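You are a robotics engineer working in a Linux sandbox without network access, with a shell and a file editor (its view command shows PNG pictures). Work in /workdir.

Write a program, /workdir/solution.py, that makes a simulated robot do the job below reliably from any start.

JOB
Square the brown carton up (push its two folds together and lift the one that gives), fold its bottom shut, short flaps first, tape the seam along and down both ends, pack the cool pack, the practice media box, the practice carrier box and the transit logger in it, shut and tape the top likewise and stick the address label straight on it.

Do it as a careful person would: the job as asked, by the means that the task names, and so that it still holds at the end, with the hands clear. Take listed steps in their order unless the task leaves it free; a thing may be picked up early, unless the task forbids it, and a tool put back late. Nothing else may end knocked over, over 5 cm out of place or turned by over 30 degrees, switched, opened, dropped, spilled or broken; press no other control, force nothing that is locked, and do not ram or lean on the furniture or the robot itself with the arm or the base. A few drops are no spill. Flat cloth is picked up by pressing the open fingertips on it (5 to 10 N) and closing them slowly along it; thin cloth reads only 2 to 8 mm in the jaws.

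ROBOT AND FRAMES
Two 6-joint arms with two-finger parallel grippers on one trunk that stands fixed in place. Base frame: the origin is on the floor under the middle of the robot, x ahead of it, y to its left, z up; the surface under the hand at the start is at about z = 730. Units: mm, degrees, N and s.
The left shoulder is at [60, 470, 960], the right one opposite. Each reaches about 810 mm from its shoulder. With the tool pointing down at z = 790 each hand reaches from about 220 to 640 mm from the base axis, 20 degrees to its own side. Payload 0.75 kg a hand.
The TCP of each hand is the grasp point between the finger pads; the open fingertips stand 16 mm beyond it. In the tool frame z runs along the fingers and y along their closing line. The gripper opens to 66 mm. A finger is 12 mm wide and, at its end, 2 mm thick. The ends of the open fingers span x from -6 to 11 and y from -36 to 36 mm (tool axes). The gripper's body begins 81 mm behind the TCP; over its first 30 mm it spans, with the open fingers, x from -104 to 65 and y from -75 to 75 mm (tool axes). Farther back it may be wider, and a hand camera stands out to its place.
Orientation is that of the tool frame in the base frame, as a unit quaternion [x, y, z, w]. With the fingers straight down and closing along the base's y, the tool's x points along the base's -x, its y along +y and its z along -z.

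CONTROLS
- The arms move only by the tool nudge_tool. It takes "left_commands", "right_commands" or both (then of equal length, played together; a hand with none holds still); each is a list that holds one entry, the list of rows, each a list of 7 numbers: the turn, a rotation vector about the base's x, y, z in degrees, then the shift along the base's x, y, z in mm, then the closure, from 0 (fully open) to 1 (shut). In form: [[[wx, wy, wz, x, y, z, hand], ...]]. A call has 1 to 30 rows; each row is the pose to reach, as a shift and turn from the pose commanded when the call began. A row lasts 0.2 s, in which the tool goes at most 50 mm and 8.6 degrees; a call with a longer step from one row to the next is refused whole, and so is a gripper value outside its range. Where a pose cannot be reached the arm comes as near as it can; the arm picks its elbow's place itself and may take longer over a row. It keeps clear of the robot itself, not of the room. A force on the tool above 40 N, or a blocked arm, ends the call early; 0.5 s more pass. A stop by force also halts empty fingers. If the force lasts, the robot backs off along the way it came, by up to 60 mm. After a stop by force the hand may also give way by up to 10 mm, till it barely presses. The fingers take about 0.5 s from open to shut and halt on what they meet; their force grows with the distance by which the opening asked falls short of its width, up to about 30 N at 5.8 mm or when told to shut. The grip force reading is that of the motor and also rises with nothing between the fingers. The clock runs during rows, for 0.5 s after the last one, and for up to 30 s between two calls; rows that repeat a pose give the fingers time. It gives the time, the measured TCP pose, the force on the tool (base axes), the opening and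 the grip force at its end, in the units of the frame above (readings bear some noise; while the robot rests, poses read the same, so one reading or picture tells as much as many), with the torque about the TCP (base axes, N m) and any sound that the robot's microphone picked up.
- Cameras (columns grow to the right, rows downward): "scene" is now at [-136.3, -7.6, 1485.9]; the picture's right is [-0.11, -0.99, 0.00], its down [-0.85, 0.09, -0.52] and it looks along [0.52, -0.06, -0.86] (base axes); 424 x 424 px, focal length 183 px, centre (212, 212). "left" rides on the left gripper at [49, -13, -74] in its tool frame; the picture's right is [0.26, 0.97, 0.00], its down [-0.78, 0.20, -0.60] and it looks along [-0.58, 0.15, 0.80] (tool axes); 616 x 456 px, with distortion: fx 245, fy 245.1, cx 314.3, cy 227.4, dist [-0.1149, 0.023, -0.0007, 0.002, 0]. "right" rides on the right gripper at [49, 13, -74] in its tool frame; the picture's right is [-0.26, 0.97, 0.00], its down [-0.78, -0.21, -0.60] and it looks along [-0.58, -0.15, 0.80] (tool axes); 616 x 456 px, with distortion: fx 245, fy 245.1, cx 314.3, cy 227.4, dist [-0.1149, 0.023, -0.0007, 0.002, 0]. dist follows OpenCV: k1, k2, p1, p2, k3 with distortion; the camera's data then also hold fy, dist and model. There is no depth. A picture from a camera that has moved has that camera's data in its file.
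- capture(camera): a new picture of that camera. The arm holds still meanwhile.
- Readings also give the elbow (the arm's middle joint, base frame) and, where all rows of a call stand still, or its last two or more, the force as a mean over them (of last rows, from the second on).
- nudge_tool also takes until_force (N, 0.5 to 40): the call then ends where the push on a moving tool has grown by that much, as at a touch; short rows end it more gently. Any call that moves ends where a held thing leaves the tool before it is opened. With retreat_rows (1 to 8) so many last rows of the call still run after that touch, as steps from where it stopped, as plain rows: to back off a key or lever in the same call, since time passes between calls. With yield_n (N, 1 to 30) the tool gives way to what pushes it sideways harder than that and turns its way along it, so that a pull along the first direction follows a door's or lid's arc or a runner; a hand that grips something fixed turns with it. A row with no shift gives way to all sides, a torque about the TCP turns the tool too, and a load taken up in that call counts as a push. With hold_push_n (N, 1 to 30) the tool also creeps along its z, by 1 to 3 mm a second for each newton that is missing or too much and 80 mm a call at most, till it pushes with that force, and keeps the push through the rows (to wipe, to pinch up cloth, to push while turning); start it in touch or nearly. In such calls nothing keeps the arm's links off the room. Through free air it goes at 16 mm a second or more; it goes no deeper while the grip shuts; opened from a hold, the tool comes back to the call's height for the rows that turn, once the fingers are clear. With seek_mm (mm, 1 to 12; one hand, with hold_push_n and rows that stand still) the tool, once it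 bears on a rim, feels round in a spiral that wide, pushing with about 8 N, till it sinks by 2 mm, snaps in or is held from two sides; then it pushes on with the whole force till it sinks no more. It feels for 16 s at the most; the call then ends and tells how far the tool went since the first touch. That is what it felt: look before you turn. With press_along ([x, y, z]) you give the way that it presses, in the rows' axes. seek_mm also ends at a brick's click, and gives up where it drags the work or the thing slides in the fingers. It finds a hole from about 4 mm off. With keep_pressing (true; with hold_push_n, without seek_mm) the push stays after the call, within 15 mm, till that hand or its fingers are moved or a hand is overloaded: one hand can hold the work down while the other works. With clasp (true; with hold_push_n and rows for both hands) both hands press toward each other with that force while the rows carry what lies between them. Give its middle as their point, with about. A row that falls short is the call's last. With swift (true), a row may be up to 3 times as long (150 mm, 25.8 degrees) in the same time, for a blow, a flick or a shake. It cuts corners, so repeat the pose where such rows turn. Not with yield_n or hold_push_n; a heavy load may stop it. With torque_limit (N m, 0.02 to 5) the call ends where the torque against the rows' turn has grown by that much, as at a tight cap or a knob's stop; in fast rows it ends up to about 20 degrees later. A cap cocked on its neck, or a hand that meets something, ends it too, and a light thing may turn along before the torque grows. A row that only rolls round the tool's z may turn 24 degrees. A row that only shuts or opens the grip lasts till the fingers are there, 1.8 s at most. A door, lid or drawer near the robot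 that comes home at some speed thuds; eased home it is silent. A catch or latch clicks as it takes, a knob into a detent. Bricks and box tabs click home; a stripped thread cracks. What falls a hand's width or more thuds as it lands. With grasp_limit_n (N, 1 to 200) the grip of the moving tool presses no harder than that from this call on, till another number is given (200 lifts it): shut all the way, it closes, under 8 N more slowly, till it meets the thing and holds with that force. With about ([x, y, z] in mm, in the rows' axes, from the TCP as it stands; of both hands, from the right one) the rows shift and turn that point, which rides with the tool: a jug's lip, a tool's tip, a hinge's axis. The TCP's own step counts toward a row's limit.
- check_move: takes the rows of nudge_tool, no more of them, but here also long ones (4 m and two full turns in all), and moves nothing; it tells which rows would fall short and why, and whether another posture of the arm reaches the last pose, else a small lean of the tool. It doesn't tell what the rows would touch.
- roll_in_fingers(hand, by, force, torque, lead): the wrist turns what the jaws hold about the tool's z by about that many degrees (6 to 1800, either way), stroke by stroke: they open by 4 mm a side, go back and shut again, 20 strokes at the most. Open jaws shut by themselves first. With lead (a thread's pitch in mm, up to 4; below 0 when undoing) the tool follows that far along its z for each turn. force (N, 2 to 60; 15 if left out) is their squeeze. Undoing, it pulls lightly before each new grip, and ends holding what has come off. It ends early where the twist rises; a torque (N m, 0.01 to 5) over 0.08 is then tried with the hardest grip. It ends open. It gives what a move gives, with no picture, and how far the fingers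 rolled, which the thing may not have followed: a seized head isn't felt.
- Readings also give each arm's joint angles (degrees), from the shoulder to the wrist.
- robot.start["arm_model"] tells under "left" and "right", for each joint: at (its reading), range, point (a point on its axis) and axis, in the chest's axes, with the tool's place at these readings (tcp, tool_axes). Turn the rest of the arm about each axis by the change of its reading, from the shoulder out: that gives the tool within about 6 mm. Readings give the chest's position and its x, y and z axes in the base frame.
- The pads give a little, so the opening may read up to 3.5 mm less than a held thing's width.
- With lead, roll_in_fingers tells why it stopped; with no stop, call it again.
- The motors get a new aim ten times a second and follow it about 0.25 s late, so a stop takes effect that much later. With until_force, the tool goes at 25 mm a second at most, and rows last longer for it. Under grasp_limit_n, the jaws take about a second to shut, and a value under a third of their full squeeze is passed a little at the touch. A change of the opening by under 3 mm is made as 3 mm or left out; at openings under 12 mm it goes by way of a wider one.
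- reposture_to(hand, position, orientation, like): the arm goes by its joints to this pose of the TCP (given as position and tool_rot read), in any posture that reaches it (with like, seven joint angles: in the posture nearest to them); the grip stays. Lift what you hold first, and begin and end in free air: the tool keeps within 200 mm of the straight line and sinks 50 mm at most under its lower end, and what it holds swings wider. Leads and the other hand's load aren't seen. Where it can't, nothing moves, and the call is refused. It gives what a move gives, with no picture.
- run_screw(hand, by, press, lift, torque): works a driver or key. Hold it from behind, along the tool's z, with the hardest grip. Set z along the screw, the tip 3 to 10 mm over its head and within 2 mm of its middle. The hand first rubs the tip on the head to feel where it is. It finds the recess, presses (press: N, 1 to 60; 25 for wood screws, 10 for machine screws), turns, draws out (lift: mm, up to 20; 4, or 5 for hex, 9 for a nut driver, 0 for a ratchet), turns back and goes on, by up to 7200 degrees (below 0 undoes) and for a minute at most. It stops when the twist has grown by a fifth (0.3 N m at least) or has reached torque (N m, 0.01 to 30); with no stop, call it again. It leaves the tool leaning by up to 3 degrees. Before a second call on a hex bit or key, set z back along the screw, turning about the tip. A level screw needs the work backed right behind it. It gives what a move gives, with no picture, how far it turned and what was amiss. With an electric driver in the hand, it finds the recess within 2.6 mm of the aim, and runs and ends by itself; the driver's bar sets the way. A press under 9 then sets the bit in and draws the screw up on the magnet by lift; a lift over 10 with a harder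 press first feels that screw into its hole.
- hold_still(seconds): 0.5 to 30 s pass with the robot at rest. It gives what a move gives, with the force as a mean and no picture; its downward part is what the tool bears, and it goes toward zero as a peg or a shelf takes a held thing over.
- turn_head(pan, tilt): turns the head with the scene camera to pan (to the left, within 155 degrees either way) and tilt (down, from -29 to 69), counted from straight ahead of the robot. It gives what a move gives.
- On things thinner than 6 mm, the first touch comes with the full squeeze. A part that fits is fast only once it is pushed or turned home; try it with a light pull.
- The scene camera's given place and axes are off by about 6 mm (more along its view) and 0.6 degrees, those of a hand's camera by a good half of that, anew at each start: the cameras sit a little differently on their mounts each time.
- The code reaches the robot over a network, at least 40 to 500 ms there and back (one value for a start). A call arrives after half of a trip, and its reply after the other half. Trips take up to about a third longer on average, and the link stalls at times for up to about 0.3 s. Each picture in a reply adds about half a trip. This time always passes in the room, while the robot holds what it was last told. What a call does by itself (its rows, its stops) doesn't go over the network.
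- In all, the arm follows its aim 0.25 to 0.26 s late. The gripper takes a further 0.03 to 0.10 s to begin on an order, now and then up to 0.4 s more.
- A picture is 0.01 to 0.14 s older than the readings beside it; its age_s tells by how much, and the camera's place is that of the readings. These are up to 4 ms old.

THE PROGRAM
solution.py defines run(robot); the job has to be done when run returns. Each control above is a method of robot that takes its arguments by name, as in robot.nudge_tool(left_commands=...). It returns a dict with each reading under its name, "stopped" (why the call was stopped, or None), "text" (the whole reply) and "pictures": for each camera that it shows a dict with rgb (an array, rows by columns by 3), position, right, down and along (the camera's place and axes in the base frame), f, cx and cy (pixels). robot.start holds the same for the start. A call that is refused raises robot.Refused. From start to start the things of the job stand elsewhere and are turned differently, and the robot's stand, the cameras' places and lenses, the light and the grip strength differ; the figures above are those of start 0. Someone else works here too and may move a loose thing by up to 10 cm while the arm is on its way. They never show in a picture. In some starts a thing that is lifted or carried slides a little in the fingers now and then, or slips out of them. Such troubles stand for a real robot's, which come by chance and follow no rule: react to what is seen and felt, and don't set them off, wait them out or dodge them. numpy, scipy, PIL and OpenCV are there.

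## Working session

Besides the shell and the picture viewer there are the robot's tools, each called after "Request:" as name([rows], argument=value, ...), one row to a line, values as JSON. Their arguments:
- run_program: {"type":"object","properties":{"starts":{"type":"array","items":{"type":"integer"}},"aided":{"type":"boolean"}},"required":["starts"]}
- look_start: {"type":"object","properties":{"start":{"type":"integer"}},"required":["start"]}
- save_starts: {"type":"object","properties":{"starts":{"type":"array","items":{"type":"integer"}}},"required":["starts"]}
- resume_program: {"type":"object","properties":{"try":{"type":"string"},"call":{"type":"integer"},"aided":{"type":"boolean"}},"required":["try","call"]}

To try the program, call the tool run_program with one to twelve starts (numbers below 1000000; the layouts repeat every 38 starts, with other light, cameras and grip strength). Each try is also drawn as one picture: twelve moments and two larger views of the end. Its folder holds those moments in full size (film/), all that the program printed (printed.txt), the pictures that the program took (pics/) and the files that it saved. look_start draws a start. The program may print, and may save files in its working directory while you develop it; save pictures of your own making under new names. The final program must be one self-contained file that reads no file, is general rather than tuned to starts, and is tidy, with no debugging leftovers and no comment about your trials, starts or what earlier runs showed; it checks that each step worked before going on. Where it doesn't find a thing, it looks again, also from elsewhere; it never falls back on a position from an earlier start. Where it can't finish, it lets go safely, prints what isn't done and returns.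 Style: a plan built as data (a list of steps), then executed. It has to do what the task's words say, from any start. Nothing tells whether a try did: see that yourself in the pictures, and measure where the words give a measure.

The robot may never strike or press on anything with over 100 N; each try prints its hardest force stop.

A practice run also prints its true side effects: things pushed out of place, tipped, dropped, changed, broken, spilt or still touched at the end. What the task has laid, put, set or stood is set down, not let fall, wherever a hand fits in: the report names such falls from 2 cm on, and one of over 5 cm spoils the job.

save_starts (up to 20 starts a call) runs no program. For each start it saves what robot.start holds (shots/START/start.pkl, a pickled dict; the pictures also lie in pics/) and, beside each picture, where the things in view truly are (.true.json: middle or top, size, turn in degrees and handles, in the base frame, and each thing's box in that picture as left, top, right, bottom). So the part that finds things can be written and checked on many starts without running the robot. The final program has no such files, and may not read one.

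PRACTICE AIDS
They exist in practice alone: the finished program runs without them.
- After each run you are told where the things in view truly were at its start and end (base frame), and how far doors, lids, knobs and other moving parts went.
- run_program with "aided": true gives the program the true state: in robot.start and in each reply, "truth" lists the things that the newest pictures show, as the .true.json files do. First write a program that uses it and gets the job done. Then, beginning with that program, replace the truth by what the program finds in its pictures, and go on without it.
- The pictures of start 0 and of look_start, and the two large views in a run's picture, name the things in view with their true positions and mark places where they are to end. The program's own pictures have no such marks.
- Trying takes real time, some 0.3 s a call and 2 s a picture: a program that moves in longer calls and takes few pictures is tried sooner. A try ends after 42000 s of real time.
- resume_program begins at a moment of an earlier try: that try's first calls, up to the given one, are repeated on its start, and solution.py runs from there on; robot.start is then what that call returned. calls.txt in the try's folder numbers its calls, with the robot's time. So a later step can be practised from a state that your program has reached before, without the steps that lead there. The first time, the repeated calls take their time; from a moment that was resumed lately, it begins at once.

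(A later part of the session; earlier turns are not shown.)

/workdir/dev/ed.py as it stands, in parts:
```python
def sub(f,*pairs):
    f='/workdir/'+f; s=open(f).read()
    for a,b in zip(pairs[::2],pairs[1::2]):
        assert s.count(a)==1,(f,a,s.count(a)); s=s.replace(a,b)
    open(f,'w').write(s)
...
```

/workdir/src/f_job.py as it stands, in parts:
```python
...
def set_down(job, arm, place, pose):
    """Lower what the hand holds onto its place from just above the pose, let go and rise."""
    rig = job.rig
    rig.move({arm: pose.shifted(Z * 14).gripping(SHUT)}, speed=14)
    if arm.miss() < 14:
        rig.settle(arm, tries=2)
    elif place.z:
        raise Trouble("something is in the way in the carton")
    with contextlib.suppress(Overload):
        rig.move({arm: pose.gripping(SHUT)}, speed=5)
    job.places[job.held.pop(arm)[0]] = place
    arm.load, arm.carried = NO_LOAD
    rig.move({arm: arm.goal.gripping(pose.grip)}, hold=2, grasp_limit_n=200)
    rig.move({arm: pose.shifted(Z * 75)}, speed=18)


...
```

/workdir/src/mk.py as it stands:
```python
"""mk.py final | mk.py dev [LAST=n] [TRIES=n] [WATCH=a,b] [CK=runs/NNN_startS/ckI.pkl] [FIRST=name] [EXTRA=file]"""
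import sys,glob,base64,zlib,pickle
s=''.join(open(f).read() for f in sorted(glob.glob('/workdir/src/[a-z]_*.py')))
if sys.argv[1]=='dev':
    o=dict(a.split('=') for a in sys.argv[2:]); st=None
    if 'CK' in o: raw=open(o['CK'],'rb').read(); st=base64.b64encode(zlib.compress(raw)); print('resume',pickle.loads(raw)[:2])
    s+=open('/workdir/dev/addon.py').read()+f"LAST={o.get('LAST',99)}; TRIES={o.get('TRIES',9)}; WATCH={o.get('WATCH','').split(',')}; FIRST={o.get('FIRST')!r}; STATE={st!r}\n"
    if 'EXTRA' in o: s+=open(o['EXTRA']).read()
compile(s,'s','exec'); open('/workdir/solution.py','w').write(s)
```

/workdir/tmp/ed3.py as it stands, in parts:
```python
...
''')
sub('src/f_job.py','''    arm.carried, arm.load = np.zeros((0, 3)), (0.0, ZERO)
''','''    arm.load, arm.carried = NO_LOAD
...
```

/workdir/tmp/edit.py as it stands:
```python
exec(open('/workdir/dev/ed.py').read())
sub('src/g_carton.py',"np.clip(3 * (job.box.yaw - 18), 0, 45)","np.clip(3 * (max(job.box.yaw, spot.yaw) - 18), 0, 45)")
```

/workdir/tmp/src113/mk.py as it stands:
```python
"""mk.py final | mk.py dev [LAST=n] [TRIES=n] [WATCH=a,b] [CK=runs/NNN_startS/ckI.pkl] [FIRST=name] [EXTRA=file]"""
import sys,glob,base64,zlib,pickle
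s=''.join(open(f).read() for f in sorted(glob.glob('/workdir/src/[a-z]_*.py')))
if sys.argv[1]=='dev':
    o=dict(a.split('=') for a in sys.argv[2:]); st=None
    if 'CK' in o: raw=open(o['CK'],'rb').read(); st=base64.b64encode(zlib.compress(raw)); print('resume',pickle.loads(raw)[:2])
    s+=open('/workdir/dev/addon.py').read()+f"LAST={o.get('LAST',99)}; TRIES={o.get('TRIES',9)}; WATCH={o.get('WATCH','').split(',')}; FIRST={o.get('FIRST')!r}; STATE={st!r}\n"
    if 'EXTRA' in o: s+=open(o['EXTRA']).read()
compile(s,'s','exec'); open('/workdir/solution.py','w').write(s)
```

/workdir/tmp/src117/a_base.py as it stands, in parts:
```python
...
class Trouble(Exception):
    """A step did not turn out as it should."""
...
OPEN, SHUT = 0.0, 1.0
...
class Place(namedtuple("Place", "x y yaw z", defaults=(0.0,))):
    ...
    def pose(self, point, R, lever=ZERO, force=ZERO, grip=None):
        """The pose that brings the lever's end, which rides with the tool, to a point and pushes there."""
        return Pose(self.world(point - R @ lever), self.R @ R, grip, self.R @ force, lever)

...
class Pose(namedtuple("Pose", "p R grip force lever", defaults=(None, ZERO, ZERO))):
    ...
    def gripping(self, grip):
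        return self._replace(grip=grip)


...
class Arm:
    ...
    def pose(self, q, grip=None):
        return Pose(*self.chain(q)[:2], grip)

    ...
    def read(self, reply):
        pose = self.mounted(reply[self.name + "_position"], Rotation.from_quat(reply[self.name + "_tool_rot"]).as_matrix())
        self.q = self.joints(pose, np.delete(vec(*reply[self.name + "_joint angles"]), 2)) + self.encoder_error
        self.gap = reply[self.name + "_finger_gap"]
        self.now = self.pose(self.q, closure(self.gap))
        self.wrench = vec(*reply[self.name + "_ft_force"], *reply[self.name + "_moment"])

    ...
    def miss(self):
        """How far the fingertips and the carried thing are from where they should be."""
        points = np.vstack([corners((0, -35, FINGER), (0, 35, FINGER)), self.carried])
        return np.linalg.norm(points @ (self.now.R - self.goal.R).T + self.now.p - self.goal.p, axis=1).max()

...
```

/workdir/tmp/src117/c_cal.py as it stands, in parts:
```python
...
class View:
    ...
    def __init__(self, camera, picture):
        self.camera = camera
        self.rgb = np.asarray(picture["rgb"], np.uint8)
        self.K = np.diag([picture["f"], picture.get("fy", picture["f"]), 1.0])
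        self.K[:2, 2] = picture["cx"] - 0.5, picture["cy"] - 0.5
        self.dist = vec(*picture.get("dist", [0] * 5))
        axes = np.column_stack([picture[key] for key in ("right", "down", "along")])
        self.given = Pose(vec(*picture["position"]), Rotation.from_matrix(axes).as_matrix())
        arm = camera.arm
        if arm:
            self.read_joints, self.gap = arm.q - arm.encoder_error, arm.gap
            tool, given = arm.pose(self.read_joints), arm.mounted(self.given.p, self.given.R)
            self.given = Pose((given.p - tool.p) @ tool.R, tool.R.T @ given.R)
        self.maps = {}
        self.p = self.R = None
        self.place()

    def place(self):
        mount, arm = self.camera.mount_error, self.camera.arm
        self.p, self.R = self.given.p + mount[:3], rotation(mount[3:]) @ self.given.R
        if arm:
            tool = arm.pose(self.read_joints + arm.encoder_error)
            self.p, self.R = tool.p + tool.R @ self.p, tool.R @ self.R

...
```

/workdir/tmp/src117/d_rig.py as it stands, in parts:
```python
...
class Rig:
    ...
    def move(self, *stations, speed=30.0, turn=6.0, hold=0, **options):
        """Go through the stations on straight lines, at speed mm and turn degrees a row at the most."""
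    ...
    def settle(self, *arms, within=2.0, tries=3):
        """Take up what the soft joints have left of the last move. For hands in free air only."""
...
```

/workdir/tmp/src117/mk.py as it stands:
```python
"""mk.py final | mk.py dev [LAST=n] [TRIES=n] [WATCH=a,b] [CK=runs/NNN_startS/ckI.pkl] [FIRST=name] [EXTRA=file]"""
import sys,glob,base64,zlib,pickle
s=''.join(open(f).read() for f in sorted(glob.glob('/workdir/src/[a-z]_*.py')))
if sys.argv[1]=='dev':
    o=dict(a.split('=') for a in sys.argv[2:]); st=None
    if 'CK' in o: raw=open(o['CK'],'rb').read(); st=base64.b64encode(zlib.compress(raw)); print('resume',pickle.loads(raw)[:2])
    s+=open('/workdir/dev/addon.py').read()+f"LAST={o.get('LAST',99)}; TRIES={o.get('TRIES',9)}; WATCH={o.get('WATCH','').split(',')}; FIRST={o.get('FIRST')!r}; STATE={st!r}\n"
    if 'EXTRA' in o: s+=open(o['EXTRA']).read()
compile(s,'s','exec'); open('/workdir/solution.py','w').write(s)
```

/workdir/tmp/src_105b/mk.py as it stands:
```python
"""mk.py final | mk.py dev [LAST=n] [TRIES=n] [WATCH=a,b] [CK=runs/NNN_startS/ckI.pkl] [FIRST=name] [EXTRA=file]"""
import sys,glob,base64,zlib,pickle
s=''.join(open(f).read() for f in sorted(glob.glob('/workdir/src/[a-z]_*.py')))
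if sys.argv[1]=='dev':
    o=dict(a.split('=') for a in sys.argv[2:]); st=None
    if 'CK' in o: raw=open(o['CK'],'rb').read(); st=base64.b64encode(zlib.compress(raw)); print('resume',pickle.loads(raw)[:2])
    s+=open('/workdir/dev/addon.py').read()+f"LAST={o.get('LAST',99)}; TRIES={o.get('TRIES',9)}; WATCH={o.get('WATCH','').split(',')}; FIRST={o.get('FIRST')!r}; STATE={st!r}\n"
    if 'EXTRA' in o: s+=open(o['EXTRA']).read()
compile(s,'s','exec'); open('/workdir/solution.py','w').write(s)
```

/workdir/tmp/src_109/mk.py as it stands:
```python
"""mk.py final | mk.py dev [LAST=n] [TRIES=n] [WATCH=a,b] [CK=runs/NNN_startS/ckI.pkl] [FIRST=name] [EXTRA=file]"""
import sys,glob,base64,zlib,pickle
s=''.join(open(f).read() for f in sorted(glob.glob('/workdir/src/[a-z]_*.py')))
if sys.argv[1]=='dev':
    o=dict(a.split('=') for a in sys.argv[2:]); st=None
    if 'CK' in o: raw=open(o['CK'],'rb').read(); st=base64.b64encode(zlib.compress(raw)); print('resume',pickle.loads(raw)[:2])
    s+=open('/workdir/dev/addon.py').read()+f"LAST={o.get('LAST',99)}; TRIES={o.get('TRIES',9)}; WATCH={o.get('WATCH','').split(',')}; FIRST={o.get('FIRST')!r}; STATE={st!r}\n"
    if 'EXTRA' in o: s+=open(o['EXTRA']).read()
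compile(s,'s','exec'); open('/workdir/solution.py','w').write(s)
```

```bash
cd /workdir && cat > tmp/e.py <<'E'
exec(open('dev/ed.py').read())
sub('src/f_job.py','''    if arm.miss() < 14:
        rig.settle(arm, tries=2)
    elif place.z:
        raise Trouble("something is in the way in the carton")
    with contextlib.suppress(Overload):
        rig.move({arm: pose.gripping(SHUT)}, speed=5)
''','''    if arm.now.p[2] < arm.goal.p[2] + 12:  # or else it already rests on something
        rig.settle(arm, tries=2)
        with contextlib.suppress(Overload):
            rig.move({arm: pose.gripping(SHUT)}, speed=5)
''')
sub('src/c_cal.py','self.read_joints, self.gap = arm.q - arm.encoder_error, arm.gap','self.read_joints = arm.q - arm.encoder_error')
E
python3 tmp/e.py; grep -n "view.gap\|\.gap" src/c_cal.py; cat src/a_base.py; sed -n '1,/^class View/p;/^def features/,$p' src/c_cal.py
```

```text
"""Erect, fill, tape and label a carton with a two-armed robot. Units: mm, degrees, N."""
import contextlib
import itertools
from collections import namedtuple

import cv2
import numpy as np
from scipy.optimize import least_squares
from scipy.spatial.transform import Rotation


class Trouble(Exception):
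    """A step did not turn out as it should."""


class Overload(Trouble):
    """The robot ended a move because of the force that it read."""


# ---------------------------------------------------------------- geometry

X, Y, Z = np.eye(3)
ZERO = np.zeros(3)
TABLE = 730.0
FINGER = 16.0
OPEN, SHUT = 0.0, 1.0


def vec(*values):
    return np.array(values, float)


def norm(v):
    return float(np.linalg.norm(v))


def unit(v):
    return np.asarray(v, float) / max(norm(v), 1e-9)


def cos_sin(angle):
    return np.cos(np.radians(angle)), np.sin(np.radians(angle))


def bearing(y, x):
    return np.degrees(np.arctan2(y, x))


def rot_x(angle):
    c, s = cos_sin(angle)
    return np.array([[1, 0, 0], [0, c, -s], [0, s, c]])


def rot_y(angle):
    c, s = cos_sin(angle)
    return np.array([[c, 0, s], [0, 1, 0], [-s, 0, c]])


def rot_z(angle):
    c, s = cos_sin(angle)
    return np.array([[c, -s, 0], [s, c, 0], [0, 0, 1]])


def rotation(turn):
    return cv2.Rodrigues(np.radians(np.asarray(turn, float)))[0]


def turn_of(R):
    return np.degrees(Rotation.from_matrix(R).as_rotvec())


def frame(z, x):
    """Axes with the given z and an x as near as can be to the given one."""
    z = unit(z)
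    y = unit(np.cross(z, x))
    return np.column_stack([np.cross(y, z), y, z])


def corners(low, high):
    return np.array(list(itertools.product(*zip(low, high))), float)


def skin(low, high, pitch=18):
    """Points spread over the surface of an axis-aligned block."""
    axes = [np.linspace(a, b, int(abs(b - a) / pitch) + 2) for a, b in zip(low, high)]
    points = np.array(list(itertools.product(*axes)))
    return points[(np.isclose(points, low) | np.isclose(points, high)).any(1)]


class Place(namedtuple("Place", "x y yaw z", defaults=(0.0,))):
    """A level frame, z above the table."""

    @property
    def R(self):
        return rot_z(self.yaw)

    def world(self, points):
        return np.asarray(points, float) @ self.R.T + (self.x, self.y, TABLE + self.z)

    def local(self, points):
        return (points - self.world(ZERO)) @ self.R

    def tip(self, point, R, force=ZERO, grip=OPEN, finger=0):
        """The pose with the fingertips (or one finger's, -1 or 1) at a point, all given in this frame."""
        return self.pose(point, R, vec(0, 34 * finger, FINGER), force, grip)

    def pose(self, point, R, lever=ZERO, force=ZERO, grip=None):
        """The pose that brings the lever's end, which rides with the tool, to a point and pushes there."""
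        return Pose(self.world(point - R @ lever), self.R @ R, grip, self.R @ force, lever)

    def toward(self, other, share):
        return Place(*(a + (b - a) * share for a, b in zip(self, other)))

    def aligned(self, other):
        """Turned by half turns, to lie most like the other."""
        return self._replace(yaw=self.yaw - 180 * round((self.yaw - other.yaw) / 180))

    def distance(self, other):
        return np.hypot(self.x - other.x, self.y - other.y) + 100 * np.radians(abs(self.aligned(other).yaw - other.yaw))


class Block(namedtuple("Block", "place low high")):
    """An obstacle, given by two corners in a frame on the table."""

    def gap(self, points):
        local = self.place.local(points)
        outside = np.maximum(vec(*self.low) - local, local - self.high)
        return (np.linalg.norm(np.maximum(outside, 0), axis=1) + np.minimum(outside.max(1), 0)).min()


class Pose(namedtuple("Pose", "p R grip force lever", defaults=(None, ZERO, ZERO))):
    """A pose of the TCP, the closure, and the force that the tool is to exert at a point in tool axes."""

    @property
    def tip(self):
        return self.p + self.R[:, 2] * FINGER

    def shifted(self, shift):
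        return Pose(self.p + shift, self.R, self.grip, ZERO, self.lever)

    def gripping(self, grip):
        return self._replace(grip=grip)


DOWN = frame(-Z, -X)


def sideways(arm, lean):
    """A hand that leans toward its own side, with its closing line along x."""
    return rot_x(-arm.side * lean) @ rot_z(90 * arm.side) @ DOWN


def closure(opening):
    return max(0.0, 1 - opening / 66)


# ---------------------------------------------------------------- one arm

UPPER_ARM, FOREARM, HAND, ELBOW_KINK = 305.9, 300.0, 199.7, 11.25
JOINT_RANGE = np.array([[-175, 175], [-104, 70], [ELBOW_KINK + 5, 178], [-175, 175], [-105, 126], [-175, 175]])
JOINT_STIFFNESS = vec(70, 170, 190, 65, 90, 30)  # N m per radian
JOINT_FRICTION = vec(0.15, 0.72, 0.42, 0.33, 0.33, 0.25)  # degrees by which a moving joint trails
JOINT_SAG = vec(0, 0.13, 0.11, 0.5, 0.5, 1.3)  # degrees per N m of the arm's own weight
NO_LOAD = (0.0, ZERO), np.zeros((0, 3))
HAND_BODY = np.vstack([skin((-32, -75, -110), (32, 75, -81)), skin((-104, -22, -130), (-32, 22, -85)),
                       skin((32, -31, -100), (65, 31, -70)), skin((-35, -35, -235), (35, 35, -110), 40)])


def hand_points(grip):
    """Points on the hand's surface, in tool axes."""
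    half = 33 * (1 - grip)
    sections = [(FINGER, -6, 11, 2.5), (-2, -12, 15, 8), (-20, -17, 20, 14), (-38, -23, 24, 19), (-58, -28, 28, 26)]
    fingers = [(x, side * (half + y), z) for z, back, front, thick in sections
               for x in (back, 2, front) for y in (0, thick) for side in (1, -1)]
    return np.vstack([fingers, HAND_BODY])


class Arm:
    """Kinematics, calibration and servo model of one arm. Its joint angles and poses are the true ones."""

    def __init__(self, name):
        self.name = name
        self.side = 1 if name == "left" else -1
        self.shoulder = self.given_shoulder = vec(60, 470 * self.side, 960)
        self.tilt = np.eye(3)
        self.encoder_error = np.zeros(6)
        self.slack = np.zeros(6)
        self.bias = np.zeros(6)
        self.load, self.carried = NO_LOAD  # weight and where it acts, and points on the carried thing, in tool axes
        self.q = self.now = self.gap = self.wrench = None  # as measured
        self.goal = self.goal_q = None  # as wanted
        self.drive = self.aim = None  # as told to the motors, without and with the allowance for friction
        self.doubt = 1.0  # how far the aim is in doubt, from 0 to 1

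    def chain(self, q):
        """The TCP's position and axes, and each joint's axis and a point on it."""
        s = -self.side
        waist = self.tilt @ rot_z(s * q[0])
        forearm = waist @ rot_y(q[1] + q[2])
        rolled = forearm @ rot_z(s * q[3])
        R = rolled @ rot_y(q[4]) @ rot_z(s * q[5])
        elbow = self.shoulder + (waist @ rot_y(q[1] + ELBOW_KINK))[:, 2] * UPPER_ARM
        wrist = elbow + forearm[:, 2] * FOREARM
        axes = np.array([s * Z, waist[:, 1], waist[:, 1], s * forearm[:, 2], rolled[:, 1], s * R[:, 2]])
        return wrist + R[:, 2] * HAND, R, axes, np.array([self.shoulder, self.shoulder, elbow, elbow, wrist, wrist])

    def pose(self, q, grip=None):
        return Pose(*self.chain(q)[:2], grip)

    def joints(self, pose, near=None):
        """Joint angles for a pose: the wrist bent its usual way, or whichever way lies nearer to near."""
        s = -self.side
        wrist = (pose.p - pose.R[:, 2] * HAND - self.shoulder) @ self.tilt
        waist = bearing(wrist[1], wrist[0])
        cosine = (wrist @ wrist - UPPER_ARM ** 2 - FOREARM ** 2) / (2 * UPPER_ARM * FOREARM)
        elbow = np.degrees(np.arccos(np.clip(cosine, -1, 0.985)))
        c, n = cos_sin(elbow)
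        lean = bearing(np.hypot(*wrist[:2]), wrist[2]) - bearing(FOREARM * n, UPPER_ARM + FOREARM * c)
        M = (self.tilt @ rot_z(waist) @ rot_y(lean + elbow)).T @ pose.R
        bend = np.degrees(np.arccos(np.clip(M[2, 2], -1, 1)))
        ways = [vec(s * waist, lean - ELBOW_KINK, elbow + ELBOW_KINK, s * bearing(w * M[1, 2], w * M[0, 2]),
                    w * bend, s * bearing(w * M[2, 1], -w * M[2, 0])) for w in (1, -1)]
        return ways[0] if near is None else min(ways, key=lambda q: abs(q - near).sum())

    def margin(self, q):
        """Degrees to the nearest joint limit, or to a stretched arm."""
        read = q - self.encoder_error
        return min((read - JOINT_RANGE[:, 0]).min(), (JOINT_RANGE[:, 1] - read).min(), q[2] - ELBOW_KINK - 16)

    def give(self, q, force=ZERO, lever=ZERO):
        """How far the motors' aims must lie beyond q to bear the arm and its load and to exert the force."""
        p, R, axes, pivots = self.chain(q)
        shoulder, elbow, wrist = pivots[::2]

        def torque(point, push):
            return (np.cross(point - pivots, push) * axes).sum(1) / 1000

        masses = ((1, 0.79, shoulder + 0.74 * (elbow - shoulder)), (3, 0.73, elbow + 0.62 * (wrist - elbow)),
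                  (5, 0.91, wrist + R @ vec(-16, 0, 93)))
        weight = sum(torque(point, Z * 9.81 * mass) * (np.arange(6) <= joint) for joint, mass, point in masses)
        effort = torque(p + R @ lever, force) + torque(p + R @ self.load[1], Z * self.load[0])
        return JOINT_SAG * weight + np.degrees(effort / JOINT_STIFFNESS)

    def mounted(self, p, R):
        """A pose as the robot gives it, moved along with the error of the arm's mount."""
        return Pose(self.shoulder + self.tilt @ (p - self.given_shoulder), self.tilt @ R)

    def read(self, reply):
        pose = self.mounted(reply[self.name + "_position"], Rotation.from_quat(reply[self.name + "_tool_rot"]).as_matrix())
        self.q = self.joints(pose, np.delete(vec(*reply[self.name + "_joint angles"]), 2)) + self.encoder_error
        self.gap = reply[self.name + "_finger_gap"]
        self.now = self.pose(self.q, closure(self.gap))
        self.wrench = vec(*reply[self.name + "_ft_force"], *reply[self.name + "_moment"])

    def find_aim(self):
        """Work out the motors' present aims from the torque that they make."""
        p, _, axes, pivots = self.chain(self.q - self.encoder_error)
        torque = ((np.cross(p - pivots, self.wrench[:3]) / 1000 + self.wrench[3:]) * axes).sum(1)
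        unloaded = self.give(self.q, -Z * self.load[0], self.load[1])
        self.aim = self.q - self.encoder_error + unloaded - np.degrees(torque / JOINT_STIFFNESS)
        self.bias, self.doubt = np.zeros(6), 0.9

    def refine_aim(self):
        """After a long move through free air, what the arm has missed tells where its aim truly is."""
        self.aim = self.aim + self.doubt * np.clip(self.q - self.goal_q - self.bias, -2, 2)
        self.doubt = max(self.doubt / (1 + self.doubt), 0.1)

    def start_afresh(self, grip):
        self.goal, self.goal_q = self.now.gripping(grip), self.q
        self.drive = self.q - self.encoder_error + self.give(self.q)

    def command(self, q, pose):
        """The motors' aims and the closure that bring the arm to q and have it do what the pose says."""
        drive = q - self.encoder_error + self.give(q, pose.force, pose.lever)
        self.slack = np.clip(self.slack + (drive - self.drive) / 0.15, -1, 1)
        self.drive, self.goal, self.goal_q = drive, pose, q
        return np.clip(drive + self.slack * JOINT_FRICTION + self.bias, *JOINT_RANGE.T), pose.grip

    def miss(self):
        """How far the fingertips and the carried thing are from where they should be."""
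        points = np.vstack([corners((0, -35, FINGER), (0, 35, FINGER)), self.carried])
        return np.linalg.norm(points @ (self.now.R - self.goal.R).T + self.now.p - self.goal.p, axis=1).max()

    def surface(self, pose):
        """Points on the hand and on what it carries."""
        return np.vstack([hand_points(pose.grip or OPEN), self.carried]) @ pose.R.T + pose.p


# ---------------------------------------------------------------- cameras and their calibration

HAND_CAMERA = (vec(49, 13, -74), vec(-0.58, -0.15, 0.80), vec(-0.26, 0.97, 0))  # right hand: place, along, right


def camera_at(arm, eye, target, tool_x):
    """The pose in which the hand's camera looks from eye at target, with the tool's x toward tool_x."""
    mirror = vec(1, -arm.side, 1)
    R = frame(vec(*target) - eye, tool_x) @ frame(HAND_CAMERA[1] * mirror, X).T
    return Pose(eye - R @ (HAND_CAMERA[0] * mirror), R, OPEN)


class Camera:
    """What calibration has found out about a camera."""

    def __init__(self, name, arm=None):
        self.name, self.arm = name, arm
        self.mount_error = np.zeros(6)
        self.white = None


class View:
def features(view, views):
    """Rays and descriptors of a picture's landmarks, leaving out the fingers, which are dark in all the hand's views."""
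    mask = None
    if view.camera.arm:
        level = np.array([other.rgb.max(2) for other in views if other.camera is view.camera])
        lit = np.percentile(level, 70, axis=0) > 0.5 * np.percentile(level, 85)
        mask = cv2.erode(lit.astype(np.uint8), np.ones((9, 9)))
    sift = cv2.SIFT_create(1500, contrastThreshold=0.02, enable_precise_upscale=True)
    points, descriptors = sift.detectAndCompute(cv2.cvtColor(view.rgb, cv2.COLOR_RGB2GRAY), mask)
    if len(points) < 20:
        return None
    return view.rays([point.pt for point in points]), np.sqrt(descriptors / descriptors.sum(1, keepdims=True))


def shared_landmarks(views):
    """For pairs of views, the rays toward landmarks that both show."""
    found = [features(view, views) for view in views]
    pairs = []
    for i, j in itertools.combinations([k for k, f in enumerate(found) if f], 2):
        likeness = found[i][1] @ found[j][1].T
        rows, best = np.arange(len(likeness)), likeness.argmax(1)
        top = likeness[rows, best]
        likeness[rows, best] = 0
        a, b = found[i][0], found[j][0][best]
        plane = np.cross(views[j].p - views[i].p, a @ views[i].R.T)
        plausible = abs((plane * (b @ views[j].R.T)).sum(1)) < 0.2 * np.linalg.norm(plane, axis=1)
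        good = plausible & (1 - top < 0.6 * (1 - likeness.max(1)))
        a, b = a[good], b[good]
        if len(a) < 14:
            continue
        inliers = cv2.findEssentialMat(a[:, :2] / a[:, 2:], b[:, :2] / b[:, 2:], np.eye(3), cv2.RANSAC, 0.99, 0.004, 150)[1]
        keep = np.flatnonzero(inliers) if inliers is not None else []
        if len(keep) >= 12:
            keep = keep[::len(keep) // 100 + 1]
            pairs.append((i, j, a[keep], b[keep]))
    return pairs


def calibrate(cameras, views):
    """Find the errors of the encoders and of the mounts with which the rays toward shared landmarks meet."""
    pairs = shared_landmarks(views)
    if len(pairs) < 10:
        raise Trouble("too few landmarks to calibrate on")

    def apply(errors):
        for camera, error in zip(cameras, np.split(errors, [17, 34])):
            if camera.arm:
                camera.mount_error = error[:6] * (2.5, 2.5, 2.5, 0.25, 0.25, 0.25)
                camera.arm.encoder_error = error[6:12] * (1.5, 0.5, 0.5, 2, 2, 2)
                camera.arm.shoulder = camera.arm.given_shoulder + error[12:15] * 2
                camera.arm.tilt = rotation(vec(*error[15:], 0) * 0.25)
            else:
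                camera.mount_error = error * (5, 5, 5, 0.5, 0.5, 0.5)
        for view in views:
            view.place()

    def misses(errors):
        apply(errors)
        out = []
        for i, j, a, b in pairs:
            E = views[j].R.T @ np.cross(np.eye(3), views[j].p - views[i].p) @ views[i].R
            first, second = a @ E.T, b @ E
            out.append(245 * (first * b).sum(1) / np.sqrt((first ** 2 + second ** 2).sum(1)))
        return np.concatenate(out)

    errors = np.zeros(40)
    for scale in (20, 6, 2, 0.8, 0.4, 0.4):
        weights = 1 / np.hypot(1, misses(errors) / scale)
        errors = least_squares(lambda e: np.concatenate([misses(e) * weights, 0.6 * e]), errors, max_nfev=2).x
    return float(np.median(abs(misses(errors))))
```

```bash
cd /workdir && python3 src/mk.py dev TRIES=5
```

```text
(no output)
```

Request:
run_program(starts=[228,229,230,231,233,234,235,238,240,242,244,247], aided=true)

```text
start 228: the program ran to its end; ended at 1495 s after 872 calls; force stops 0; side effects: none; picture: runs/121_start228/film.png
truly, at the start (base frame, mm): cool pack middle [496.0, 266.0, 742.0], turned -81.0 degrees; brown carton inside top [454.0, 56.0, 808.0], turned -122.0 degrees; practice media box middle [362.0, 320.0, 749.0], turned 135.0 degrees; practice carrier box middle [357.0, 445.0, 743.0], turned -161.0 degrees; transit logger middle [515.0, 377.0, 739.0], turned 26.0 degrees; address label middle [343.0, -519.0, 806.0], turned -62.0 degrees; brown carton back bottom flap middle [337.0, -47.0, 741.0], turned to 0.0 degrees (shut 90.0, open 0.0); brown carton back wall middle [412.0, -95.0, 741.0], turned to 178.0 degrees (shut 90.0, open 0.0); brown carton left bottom flap middle [439.0, 107.0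, 738.0], turned to 0.0 degrees (shut 90.0, open 0.0); brown carton front bottom flap middle [417.0, 79.0, 732.0], turned to 0.0 degrees (shut 90.0, open 0.0); brown carton back top flap middle [487.0, -142.0, 741.0], turned to 0.0 degrees (shut 90.0, open 0.0); brown carton left wall middle [511.0, 61.0, 738.0], turned to 2.0 degrees (shut 90.0, open 0.0); brown carton front top flap middle [567.0, -16.0, 732.0], turned to 0.0 degrees (shut 90.0, open 0.0); brown carton left top flap middle [583.0, 16.0, 738.0], turned to 0.0 degrees (shut 90.0, open 0.0)
truly, at the end (base frame, mm): brown carton middle [489.0, -92.0, 782.0], turned -72.0 degrees; address label middle [405.0, -113.0, 835.0], turned 19.0 degrees; label feeder middle [366.0, -507.0, 767.0], turned -62.0 degrees; blue tape gun middle [491.0, -347.0, 759.0], turned 6.0 degrees; brown carton right top flap middle [439.0, -187.0, 829.0], turned to 89.9 degrees (shut 90.0, open 0.0); brown carton right wall middle [452.0, -223.0, 782.0], turned to 89.7 degrees (shut 90.0, open 0.0); brown carton back top flap middle [380.0, -129.0, 833.0], turned to 90.2 degrees (shut 90.0, open 0.0); brown carton back wall middle [343.0, -141.0, 782.0], turned to 90.3 degrees (shut 90.0, open 0.0); brown carton front top flap middle [453.0, -104.0, 833.0], turned to 90.3 degrees (shut 90.0, open 0.0); brown carton left wall middle [381.0, -11.0, 782.0], turned to 89.7 degrees (shut 90.0, open 0.0); brown carton left top flap middle [393.0, -47.0, 829.0], turned to 89.9 degrees (shut 90.0, open 0.0)
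truly, parts that move: brown carton back bottom flap turns from 90 (shut) to 0 (open) degrees: 0 at the start, 0 to 90.3 on the way, 90 at the end; brown carton back wall turns from 90 (shut) to 0 (open) degrees: 178 at the start, 45 to 178 on the way, 90.3 at the end; brown carton left bottom flap turns from 90 (shut) to 0 (open) degrees: 0 at the start, 0 to 108.7 on the way, 89.7 at the end; brown carton front bottom flap turns from 90 (shut) to 0 (open) degrees: 0 at the start, 0 to 90.4 on the way, 90 at the end; brown carton back top flap turns from 90 (shut) to 0 (open) degrees: 0 at the start, -30.1 to 90.3 on the way, 90.2 at the end; brown carton left wall turns from 90 (shut) to 0 (open) degrees: 2 at the start, 2 to 135 on the way, 89.7 at the end; brown carton front top flap turns from 90 (shut) to 0 (open) degrees: 0 at the start, -42.9 to 90.3 on the way, 90.3 at the end; brown carton left top flap turns from 90 (shut) to 0 (open) degrees: 0 at the start, 0 to 108.8 on the way, 89.9 at the end
open the flat carton: neither fold gave
tape the bottom: the tape gun has slipped

start 229: the program ran to its end; ended at 1481 s after 894 calls; force stops 0; side effects: none; picture: runs/121_start229/film.png
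truly, at the start (base frame, mm): brown carton middle [344.0, 5.0, 732.0], turned -74.0 degrees; cool pack middle [331.0, 243.0, 742.0], turned 36.0 degrees; brown carton inside top [301.0, -8.0, 808.0], turned -74.0 degrees; practice media box middle [375.0, 427.0, 749.0], turned 167.0 degrees; practice carrier box middle [465.0, 217.0, 743.0], turned 173.0 degrees; transit logger middle [586.0, 330.0, 739.0], turned -126.0 degrees; address label middle [384.0, -530.0, 806.0], turned -83.0 degrees; brown carton back wall middle [386.0, -139.0, 741.0], turned to 178.0 degrees (shut 90.0, open 0.0); brown carton back bottom flap middle [301.0, -164.0, 741.0], turned to 0.0 degrees (shut 90.0, open 0.0); brown carton left wall middle [334.0, 39.0, 738.0], turned to 2.0 degrees (shut 90.0, open 0.0); brown carton back top flap middle [472.0, -114.0, 741.0], turned to 0.0 degrees (shut 90.0, open 0.0); brown carton front bottom flap middle [259.0, -20.0, 732.0], turned to 0.0 degrees (shut 90.0, open 0.0); brown carton left bottom flap middle [253.0, 15.0, 738.0], turned to 0.0 degrees (shut 90.0, open 0.0); brown carton front top flap middle [429.0, 30.0, 732.0], turned to 0.0 degrees (shut 90.0, open 0.0); brown carton left top flap middle [416.0, 63.0, 738.0], turned to 0.0 degrees (shut 90.0, open 0.0); blue tape gun middle [426.0, -329.0, 759.0], turned 20.0 degrees
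truly, at the end (base frame, mm): brown carton middle [501.0, -83.0, 782.0], turned -67.0 degrees; address label middle [420.0, -119.0, 835.0], turned 23.0 degrees; label feeder middle [410.0, -527.0, 767.0], turned -83.0 degrees; blue tape gun middle [436.0, -333.0, 759.0], turned 21.0 degrees; brown carton right top flap middle [460.0, -184.0, 829.0], turned to 90.0 degrees (shut 90.0, open 0.0); brown carton right wall middle [475.0, -218.0, 782.0], turned to 88.3 degrees (shut 90.0, open 0.0); brown carton back top flap middle [397.0, -133.0, 833.0], turned to 90.3 degrees (shut 90.0, open 0.0); brown carton back wall middle [362.0, -148.0, 782.0], turned to 91.7 degrees (shut 90.0, open 0.0); brown carton front top flap middle [466.0, -98.0, 833.0], turned to 90.3 degrees (shut 90.0, open 0.0); brown carton left wall middle [388.0, -13.0, 782.0], turned to 88.3 degrees (shut 90.0, open 0.0); brown carton left top flap middle [404.0, -47.0, 829.0], turned to 90.0 degrees (shut 90.0, open 0.0)
truly, parts that move: brown carton back wall turns from 90 (shut) to 0 (open) degrees: 178 at the start, 45 to 178 on the way, 91.7 at the end; brown carton back bottom flap turns from 90 (shut) to 0 (open) degrees: 0 at the start, -0.3 to 90.3 on the way, 90 at the end; brown carton left wall turns from 90 (shut) to 0 (open) degrees: 2 at the start, 2 to 135 on the way, 88.3 at the end; brown carton back top flap turns from 90 (shut) to 0 (open) degrees: 0 at the start, -30.2 to 90.3 on the way, 90.3 at the end; brown carton front bottom flap turns from 90 (shut) to 0 (open) degrees: 0 at the start, 0 to 90.3 on the way, 90 at the end; brown carton left bottom flap turns from 90 (shut) to 0 (open) degrees: 0 at the start, 0 to 108.4 on the way, 89.7 at the end; brown carton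 front top flap turns from 90 (shut) to 0 (open) degrees: 0 at the start, -40 to 90.3 on the way, 90.3 at the end; brown carton left top flap turns from 90 (shut) to 0 (open) degrees: 0 at the start, 0 to 109.4 on the way, 90 at the end
tape the top: the tape has gaps

start 230: the program ran to its end; ended at 944 s after 622 calls; force stops 0; side effects: none; picture: runs/121_start230/film.png
truly, at the start (base frame, mm): cool pack middle [318.0, 231.0, 742.0], turned -24.0 degrees; brown carton inside top [422.0, -114.0, 808.0], turned -77.0 degrees; practice media box middle [299.0, 386.0, 749.0], turned -38.0 degrees; practice carrier box middle [470.0, 138.0, 743.0], turned -60.0 degrees; transit logger middle [577.0, 158.0, 739.0], turned -137.0 degrees; address label middle [409.0, -614.0, 806.0], turned -103.0 degrees; brown carton back bottom flap middle [413.0, -270.0, 741.0], turned to 0.0 degrees (shut 90.0, open 0.0); brown carton front bottom flap middle [379.0, -124.0, 732.0], turned to 0.0 degrees (shut 90.0, open 0.0); brown carton back wall middle [500.0, -250.0, 741.0], turned to 178.0 degrees (shut 90.0, open 0.0); brown carton left bottom flap middle [375.0, -89.0, 738.0], turned to 0.0 degrees (shut 90.0, open 0.0); brown carton left wall middle [458.0, -70.0, 738.0], turned to 2.0 degrees (shut 90.0, open 0.0); brown carton back top flap middle [586.0, -230.0, 741.0], turned to 0.0 degrees (shut 90.0, open 0.0); blue tape gun middle [446.0, -441.0, 759.0], turned -7.0 degrees; brown carton front top flap middle [552.0, -84.0, 732.0], turned to 0.0 degrees (shut 90.0, open 0.0); brown carton left top flap middle [541.0, -51.0, 738.0], turned to 0.0 degrees (shut 90.0, open 0.0); carton leaflet middle [772.0, -73.0, 863.0], turned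 -87.0 degrees
truly, at the end (base frame, mm): brown carton middle [351.0, -141.0, 856.0], turned -68.0 degrees; cool pack middle [558.0, 358.0, 742.0], turned 89.0 degrees; brown carton inside top [422.0, -112.0, 901.0], turned -68.0 degrees; practice media box middle [299.0, 386.0, 749.0], turned -38.0 degrees; practice carrier box middle [437.0, 330.0, 743.0], turned 91.0 degrees; transit logger middle [558.0, 257.0, 739.0], turned -1.0 degrees; address label middle [409.0, -614.0, 806.0], turned -103.0 degrees; brown carton right wall middle [464.0, -215.0, 856.0], turned to 89.9 degrees (shut 90.0, open 0.0); brown carton right bottom flap middle [450.0, -180.0, 905.0], turned to 87.2 degrees (shut 90.0, open 0.0); brown carton left wall middle [379.0, -8.0, 856.0], turned to 89.9 degrees (shut 90.0, open 0.0); brown carton left bottom flap middle [394.0, -44.0, 905.0], turned to 87.2 degrees (shut 90.0, open 0.0); brown carton front bottom flap middle [379.0, -130.0, 930.0], turned to 52.3 degrees (shut 90.0, open 0.0); brown carton back bottom flap middle [465.0, -94.0, 931.0], turned to 52.1 degrees (shut 90.0, open 0.0); brown carton right top flap middle [464.0, -215.0, 772.0], turned to 0.1 degrees (shut 90.0, open 0.0); brown carton left top flap middle [379.0, -8.0, 772.0], turned to -0.1 degrees (shut 90.0, open 0.0); brown carton back wall middle [493.0, -83.0, 856.0], turned to 90.1 degrees (shut 90.0, open 0.0)
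truly, parts that move: brown carton back bottom flap turns from 90 (shut) to 0 (open) degrees: 0 at the start, 0 to 90.3 on the way, 52.1 at the end; brown carton front bottom flap turns from 90 (shut) to 0 (open) degrees: 0 at the start, 0 to 90.3 on the way, 52.3 at the end; brown carton back wall turns from 90 (shut) to 0 (open) degrees: 178 at the start, 45 to 178 on the way, 90.1 at the end; brown carton left bottom flap turns from 90 (shut) to 0 (open) degrees: 0 at the start, 0 to 109.2 on the way, 87.2 at the end; brown carton left wall turns from 90 (shut) to 0 (open) degrees: 2 at the start, 2 to 135 on the way, 89.9 at the end; brown carton back top flap turns from 90 (shut) to 0 (open) degrees: 0 at the start, -1 to 4.1 on the way, 1.3 at the end; brown carton front top flap turns from 90 (shut) to 0 (open) degrees: 0 at the start, -3 to 1.3 on the way, 0.5 at the end; brown carton left top flap turns from 90 (shut) to 0 (open) degrees: 0 at the start, -0.1 to 0 on the way, -0.1 at the end
tape the bottom: things keep moving
tape the bottom: things keep moving
tape the bottom: things keep moving
tape the bottom: things keep moving
tape the bottom: things keep moving
GAVE UP at 7

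start 231: the program ran to its end; ended at 1278 s after 763 calls; force stops 0; side effects: none; picture: runs/121_start231/film.png
truly, at the start (base frame, mm): brown carton middle [420.0, -15.0, 732.0], turned -90.0 degrees; cool pack middle [367.0, 174.0, 742.0], turned 162.0 degrees; brown carton inside top [375.0, -15.0, 808.0], turned -90.0 degrees; practice media box middle [363.0, 392.0, 749.0], turned -106.0 degrees; practice carrier box middle [549.0, 256.0, 743.0], turned -108.0 degrees; transit logger middle [432.0, 276.0, 739.0], turned 107.0 degrees; address label middle [375.0, -535.0, 806.0], turned -90.0 degrees; brown carton front bottom flap middle [331.0, -15.0, 732.0], turned to 0.0 degrees (shut 90.0, open 0.0); brown carton back bottom flap middle [331.0, -165.0, 741.0], turned to 0.0 degrees (shut 90.0, open 0.0); brown carton left bottom flap middle [335.0, 20.0, 738.0], turned to 0.0 degrees (shut 90.0, open 0.0); brown carton back wall middle [420.0, -165.0, 741.0], turned to 178.0 degrees (shut 90.0, open 0.0); brown carton left wall middle [420.0, 20.0, 738.0], turned to 2.0 degrees (shut 90.0, open 0.0); brown carton front top flap middle [509.0, -15.0, 732.0], turned to 0.0 degrees (shut 90.0, open 0.0); brown carton left top flap middle [505.0, 20.0, 738.0], turned to 0.0 degrees (shut 90.0, open 0.0); brown carton back top flap middle [509.0, -165.0, 741.0], turned to 0.0 degrees (shut 90.0, open 0.0); blue tape gun middle [444.0, -391.0, 759.0], turned 10.0 degrees
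truly, at the end (base frame, mm): brown carton middle [492.0, -84.0, 782.0], turned -68.0 degrees; address label middle [414.0, -120.0, 835.0], turned 21.0 degrees; label feeder middle [401.0, -535.0, 767.0], turned -90.0 degrees; blue tape gun middle [449.0, -390.0, 759.0], turned 9.0 degrees; brown carton right top flap middle [448.0, -184.0, 829.0], turned to 89.9 degrees (shut 90.0, open 0.0); brown carton right wall middle [464.0, -219.0, 782.0], turned to 87.4 degrees (shut 90.0, open 0.0); brown carton back top flap middle [388.0, -133.0, 833.0], turned to 90.2 degrees (shut 90.0, open 0.0); brown carton back wall middle [352.0, -147.0, 782.0], turned to 92.6 degrees (shut 90.0, open 0.0); brown carton front top flap middle [457.0, -98.0, 833.0], turned to 90.2 degrees (shut 90.0, open 0.0); brown carton left wall middle [380.0, -12.0, 782.0], turned to 87.4 degrees (shut 90.0, open 0.0); brown carton left top flap middle [396.0, -46.0, 829.0], turned to 89.9 degrees (shut 90.0, open 0.0)
truly, parts that move: brown carton front bottom flap turns from 90 (shut) to 0 (open) degrees: 0 at the start, 0 to 90.3 on the way, 90 at the end; brown carton back bottom flap turns from 90 (shut) to 0 (open) degrees: 0 at the start, 0 to 90.3 on the way, 90 at the end; brown carton left bottom flap turns from 90 (shut) to 0 (open) degrees: 0 at the start, 0 to 108.4 on the way, 89.7 at the end; brown carton back wall turns from 90 (shut) to 0 (open) degrees: 178 at the start, 45 to 178 on the way, 92.6 at the end; brown carton left wall turns from 90 (shut) to 0 (open) degrees: 2 at the start, 2 to 135 on the way, 87.4 at the end; brown carton front top flap turns from 90 (shut) to 0 (open) degrees: 0 at the start, -40.9 to 90.3 on the way, 90.2 at the end; brown carton left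 top flap turns from 90 (shut) to 0 (open) degrees: 0 at the start, 0 to 108.9 on the way, 89.9 at the end; brown carton back top flap turns from 90 (shut) to 0 (open) degrees: 0 at the start, -30.6 to 90.3 on the way, 90.2 at the end
pack the practice carrier box: stopped in row 5 (left hand): the held thing left the tool

start 233: the program ran to its end; ended at 1282 s after 770 calls; force stops 0; side effects: none; picture: runs/121_start233/film.png
truly, at the start (base frame, mm): brown carton middle [395.0, 20.0, 732.0], turned -128.0 degrees; cool pack middle [336.0, 263.0, 742.0], turned 77.0 degrees; brown carton inside top [360.0, 47.0, 808.0], turned -128.0 degrees; practice media box middle [299.0, 378.0, 749.0], turned -179.0 degrees; practice carrier box middle [446.0, 400.0, 743.0], turned 143.0 degrees; transit logger middle [549.0, 200.0, 739.0], turned 53.0 degrees; address label middle [340.0, -515.0, 806.0], turned -71.0 degrees; brown carton back bottom flap middle [233.0, -45.0, 741.0], turned to 0.0 degrees (shut 90.0, open 0.0); brown carton back wall middle [304.0, -99.0, 741.0], turned to 178.0 degrees (shut 90.0, open 0.0); brown carton front bottom flap middle [325.0, 74.0, 732.0], turned to 0.0 degrees (shut 90.0, open 0.0); brown carton left bottom flap middle [349.0, 99.0, 738.0], turned to 0.0 degrees (shut 90.0, open 0.0); brown carton left wall middle [417.0, 47.0, 738.0], turned to 2.0 degrees (shut 90.0, open 0.0); brown carton back top flap middle [374.0, -153.0, 741.0], turned to 0.0 degrees (shut 90.0, open 0.0); brown carton front top flap middle [466.0, -35.0, 732.0], turned to 0.0 degrees (shut 90.0, open 0.0); brown carton left top flap middle [484.0, -4.0, 738.0], turned to 0.0 degrees (shut 90.0, open 0.0); blue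 tape gun middle [441.0, -334.0, 759.0], turned 3.0 degrees
truly, at the end (base frame, mm): brown carton middle [493.0, -85.0, 782.0], turned -67.0 degrees; address label middle [416.0, -120.0, 835.0], turned 22.0 degrees; label feeder middle [365.0, -506.0, 767.0], turned -71.0 degrees; blue tape gun middle [444.0, -337.0, 759.0], turned 2.0 degrees; brown carton right top flap middle [450.0, -185.0, 829.0], turned to 89.9 degrees (shut 90.0, open 0.0); brown carton right wall middle [466.0, -219.0, 782.0], turned to 88.3 degrees (shut 90.0, open 0.0); brown carton back top flap middle [388.0, -133.0, 833.0], turned to 90.2 degrees (shut 90.0, open 0.0); brown carton back wall middle [353.0, -148.0, 782.0], turned to 91.7 degrees (shut 90.0, open 0.0); brown carton front top flap middle [457.0, -99.0, 833.0], turned to 90.2 degrees (shut 90.0, open 0.0); brown carton left wall middle [379.0, -13.0, 782.0], turned to 88.3 degrees (shut 90.0, open 0.0); brown carton left top flap middle [395.0, -48.0, 829.0], turned to 89.9 degrees (shut 90.0, open 0.0)
truly, parts that move: brown carton back bottom flap turns from 90 (shut) to 0 (open) degrees: 0 at the start, 0 to 90.3 on the way, 90 at the end; brown carton back wall turns from 90 (shut) to 0 (open) degrees: 178 at the start, 45 to 178 on the way, 91.7 at the end; brown carton front bottom flap turns from 90 (shut) to 0 (open) degrees: 0 at the start, 0 to 90.3 on the way, 90 at the end; brown carton left bottom flap turns from 90 (shut) to 0 (open) degrees: 0 at the start, 0 to 108.3 on the way, 89.7 at the end; brown carton left wall turns from 90 (shut) to 0 (open) degrees: 2 at the start, 2 to 135 on the way, 88.3 at the end; brown carton back top flap turns from 90 (shut) to 0 (open) degrees: 0 at the start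, -31.1 to 90.3 on the way, 90.2 at the end; brown carton front top flap turns from 90 (shut) to 0 (open) degrees: 0 at the start, -35 to 90.3 on the way, 90.2 at the end; brown carton left top flap turns from 90 (shut) to 0 (open) degrees: 0 at the start, 0 to 110.2 on the way, 89.9 at the end
open the flat carton: neither fold gave

start 234: the program ran to its end; ended at 1275 s after 766 calls; force stops 0; side effects: none; picture: runs/121_start234/film.png
truly, at the start (base frame, mm): brown carton middle [354.0, -45.0, 732.0], turned -70.0 degrees; cool pack middle [340.0, 164.0, 742.0], turned -5.0 degrees; brown carton inside top [312.0, -60.0, 808.0], turned -70.0 degrees; practice media box middle [370.0, 318.0, 749.0], turned -1.0 degrees; practice carrier box middle [467.0, 161.0, 743.0], turned -95.0 degrees; transit logger middle [532.0, 330.0, 739.0], turned 173.0 degrees; address label middle [289.0, -543.0, 806.0], turned -96.0 degrees; brown carton left wall middle [342.0, -12.0, 738.0], turned to 2.0 degrees (shut 90.0, open 0.0); brown carton left top flap middle [422.0, 17.0, 738.0], turned to 0.0 degrees (shut 90.0, open 0.0); brown carton back bottom flap middle [322.0, -216.0, 741.0], turned to 0.0 degrees (shut 90.0, open 0.0); brown carton back wall middle [405.0, -186.0, 741.0], turned to 178.0 degrees (shut 90.0, open 0.0); brown carton left bottom flap middle [262.0, -41.0, 738.0], turned to 0.0 degrees (shut 90.0, open 0.0); brown carton front top flap middle [437.0, -15.0, 732.0], turned to 0.0 degrees (shut 90.0, open 0.0); brown carton front bottom flap middle [270.0, -75.0, 732.0], turned to 0.0 degrees (shut 90.0, open 0.0); brown carton back top flap middle [489.0, -155.0, 741.0], turned to 0.0 degrees (shut 90.0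, open 0.0); blue tape gun middle [440.0, -366.0, 759.0], turned 8.0 degrees
truly, at the end (base frame, mm): brown carton middle [496.0, -90.0, 782.0], turned -70.0 degrees; address label middle [414.0, -125.0, 835.0], turned 19.0 degrees; label feeder middle [314.0, -546.0, 767.0], turned -96.0 degrees; blue tape gun middle [446.0, -368.0, 759.0], turned 8.0 degrees; brown carton right top flap middle [449.0, -186.0, 829.0], turned to 89.9 degrees (shut 90.0, open 0.0); brown carton right wall middle [462.0, -221.0, 782.0], turned to 89.7 degrees (shut 90.0, open 0.0); brown carton back top flap middle [388.0, -130.0, 833.0], turned to 90.2 degrees (shut 90.0, open 0.0); brown carton back wall middle [352.0, -143.0, 782.0], turned to 90.3 degrees (shut 90.0, open 0.0); brown carton front top flap middle [461.0, -103.0, 833.0], turned to 90.2 degrees (shut 90.0, open 0.0); brown carton left wall middle [386.0, -11.0, 782.0], turned to 89.7 degrees (shut 90.0, open 0.0); brown carton left top flap middle [399.0, -47.0, 829.0], turned to 89.9 degrees (shut 90.0, open 0.0)
truly, parts that move: brown carton left wall turns from 90 (shut) to 0 (open) degrees: 2 at the start, 2 to 135 on the way, 89.7 at the end; brown carton left top flap turns from 90 (shut) to 0 (open) degrees: 0 at the start, 0 to 109.5 on the way, 89.9 at the end; brown carton back bottom flap turns from 90 (shut) to 0 (open) degrees: 0 at the start, 0 to 90.3 on the way, 90 at the end; brown carton back wall turns from 90 (shut) to 0 (open) degrees: 178 at the start, 45 to 178 on the way, 90.3 at the end; brown carton left bottom flap turns from 90 (shut) to 0 (open) degrees: 0 at the start, 0 to 108.7 on the way, 89.7 at the end; brown carton front top flap turns from 90 (shut) to 0 (open) degrees: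 0 at the start, -40.3 to 90.3 on the way, 90.2 at the end; brown carton front bottom flap turns from 90 (shut) to 0 (open) degrees: 0 at the start, 0 to 90.3 on the way, 90 at the end; brown carton back top flap turns from 90 (shut) to 0 (open) degrees: 0 at the start, -30.1 to 90.3 on the way, 90.2 at the end

start 235: the program ran to its end; ended at 1237 s after 830 calls; force stops 0; side effects: none; picture: runs/121_start235/film.png
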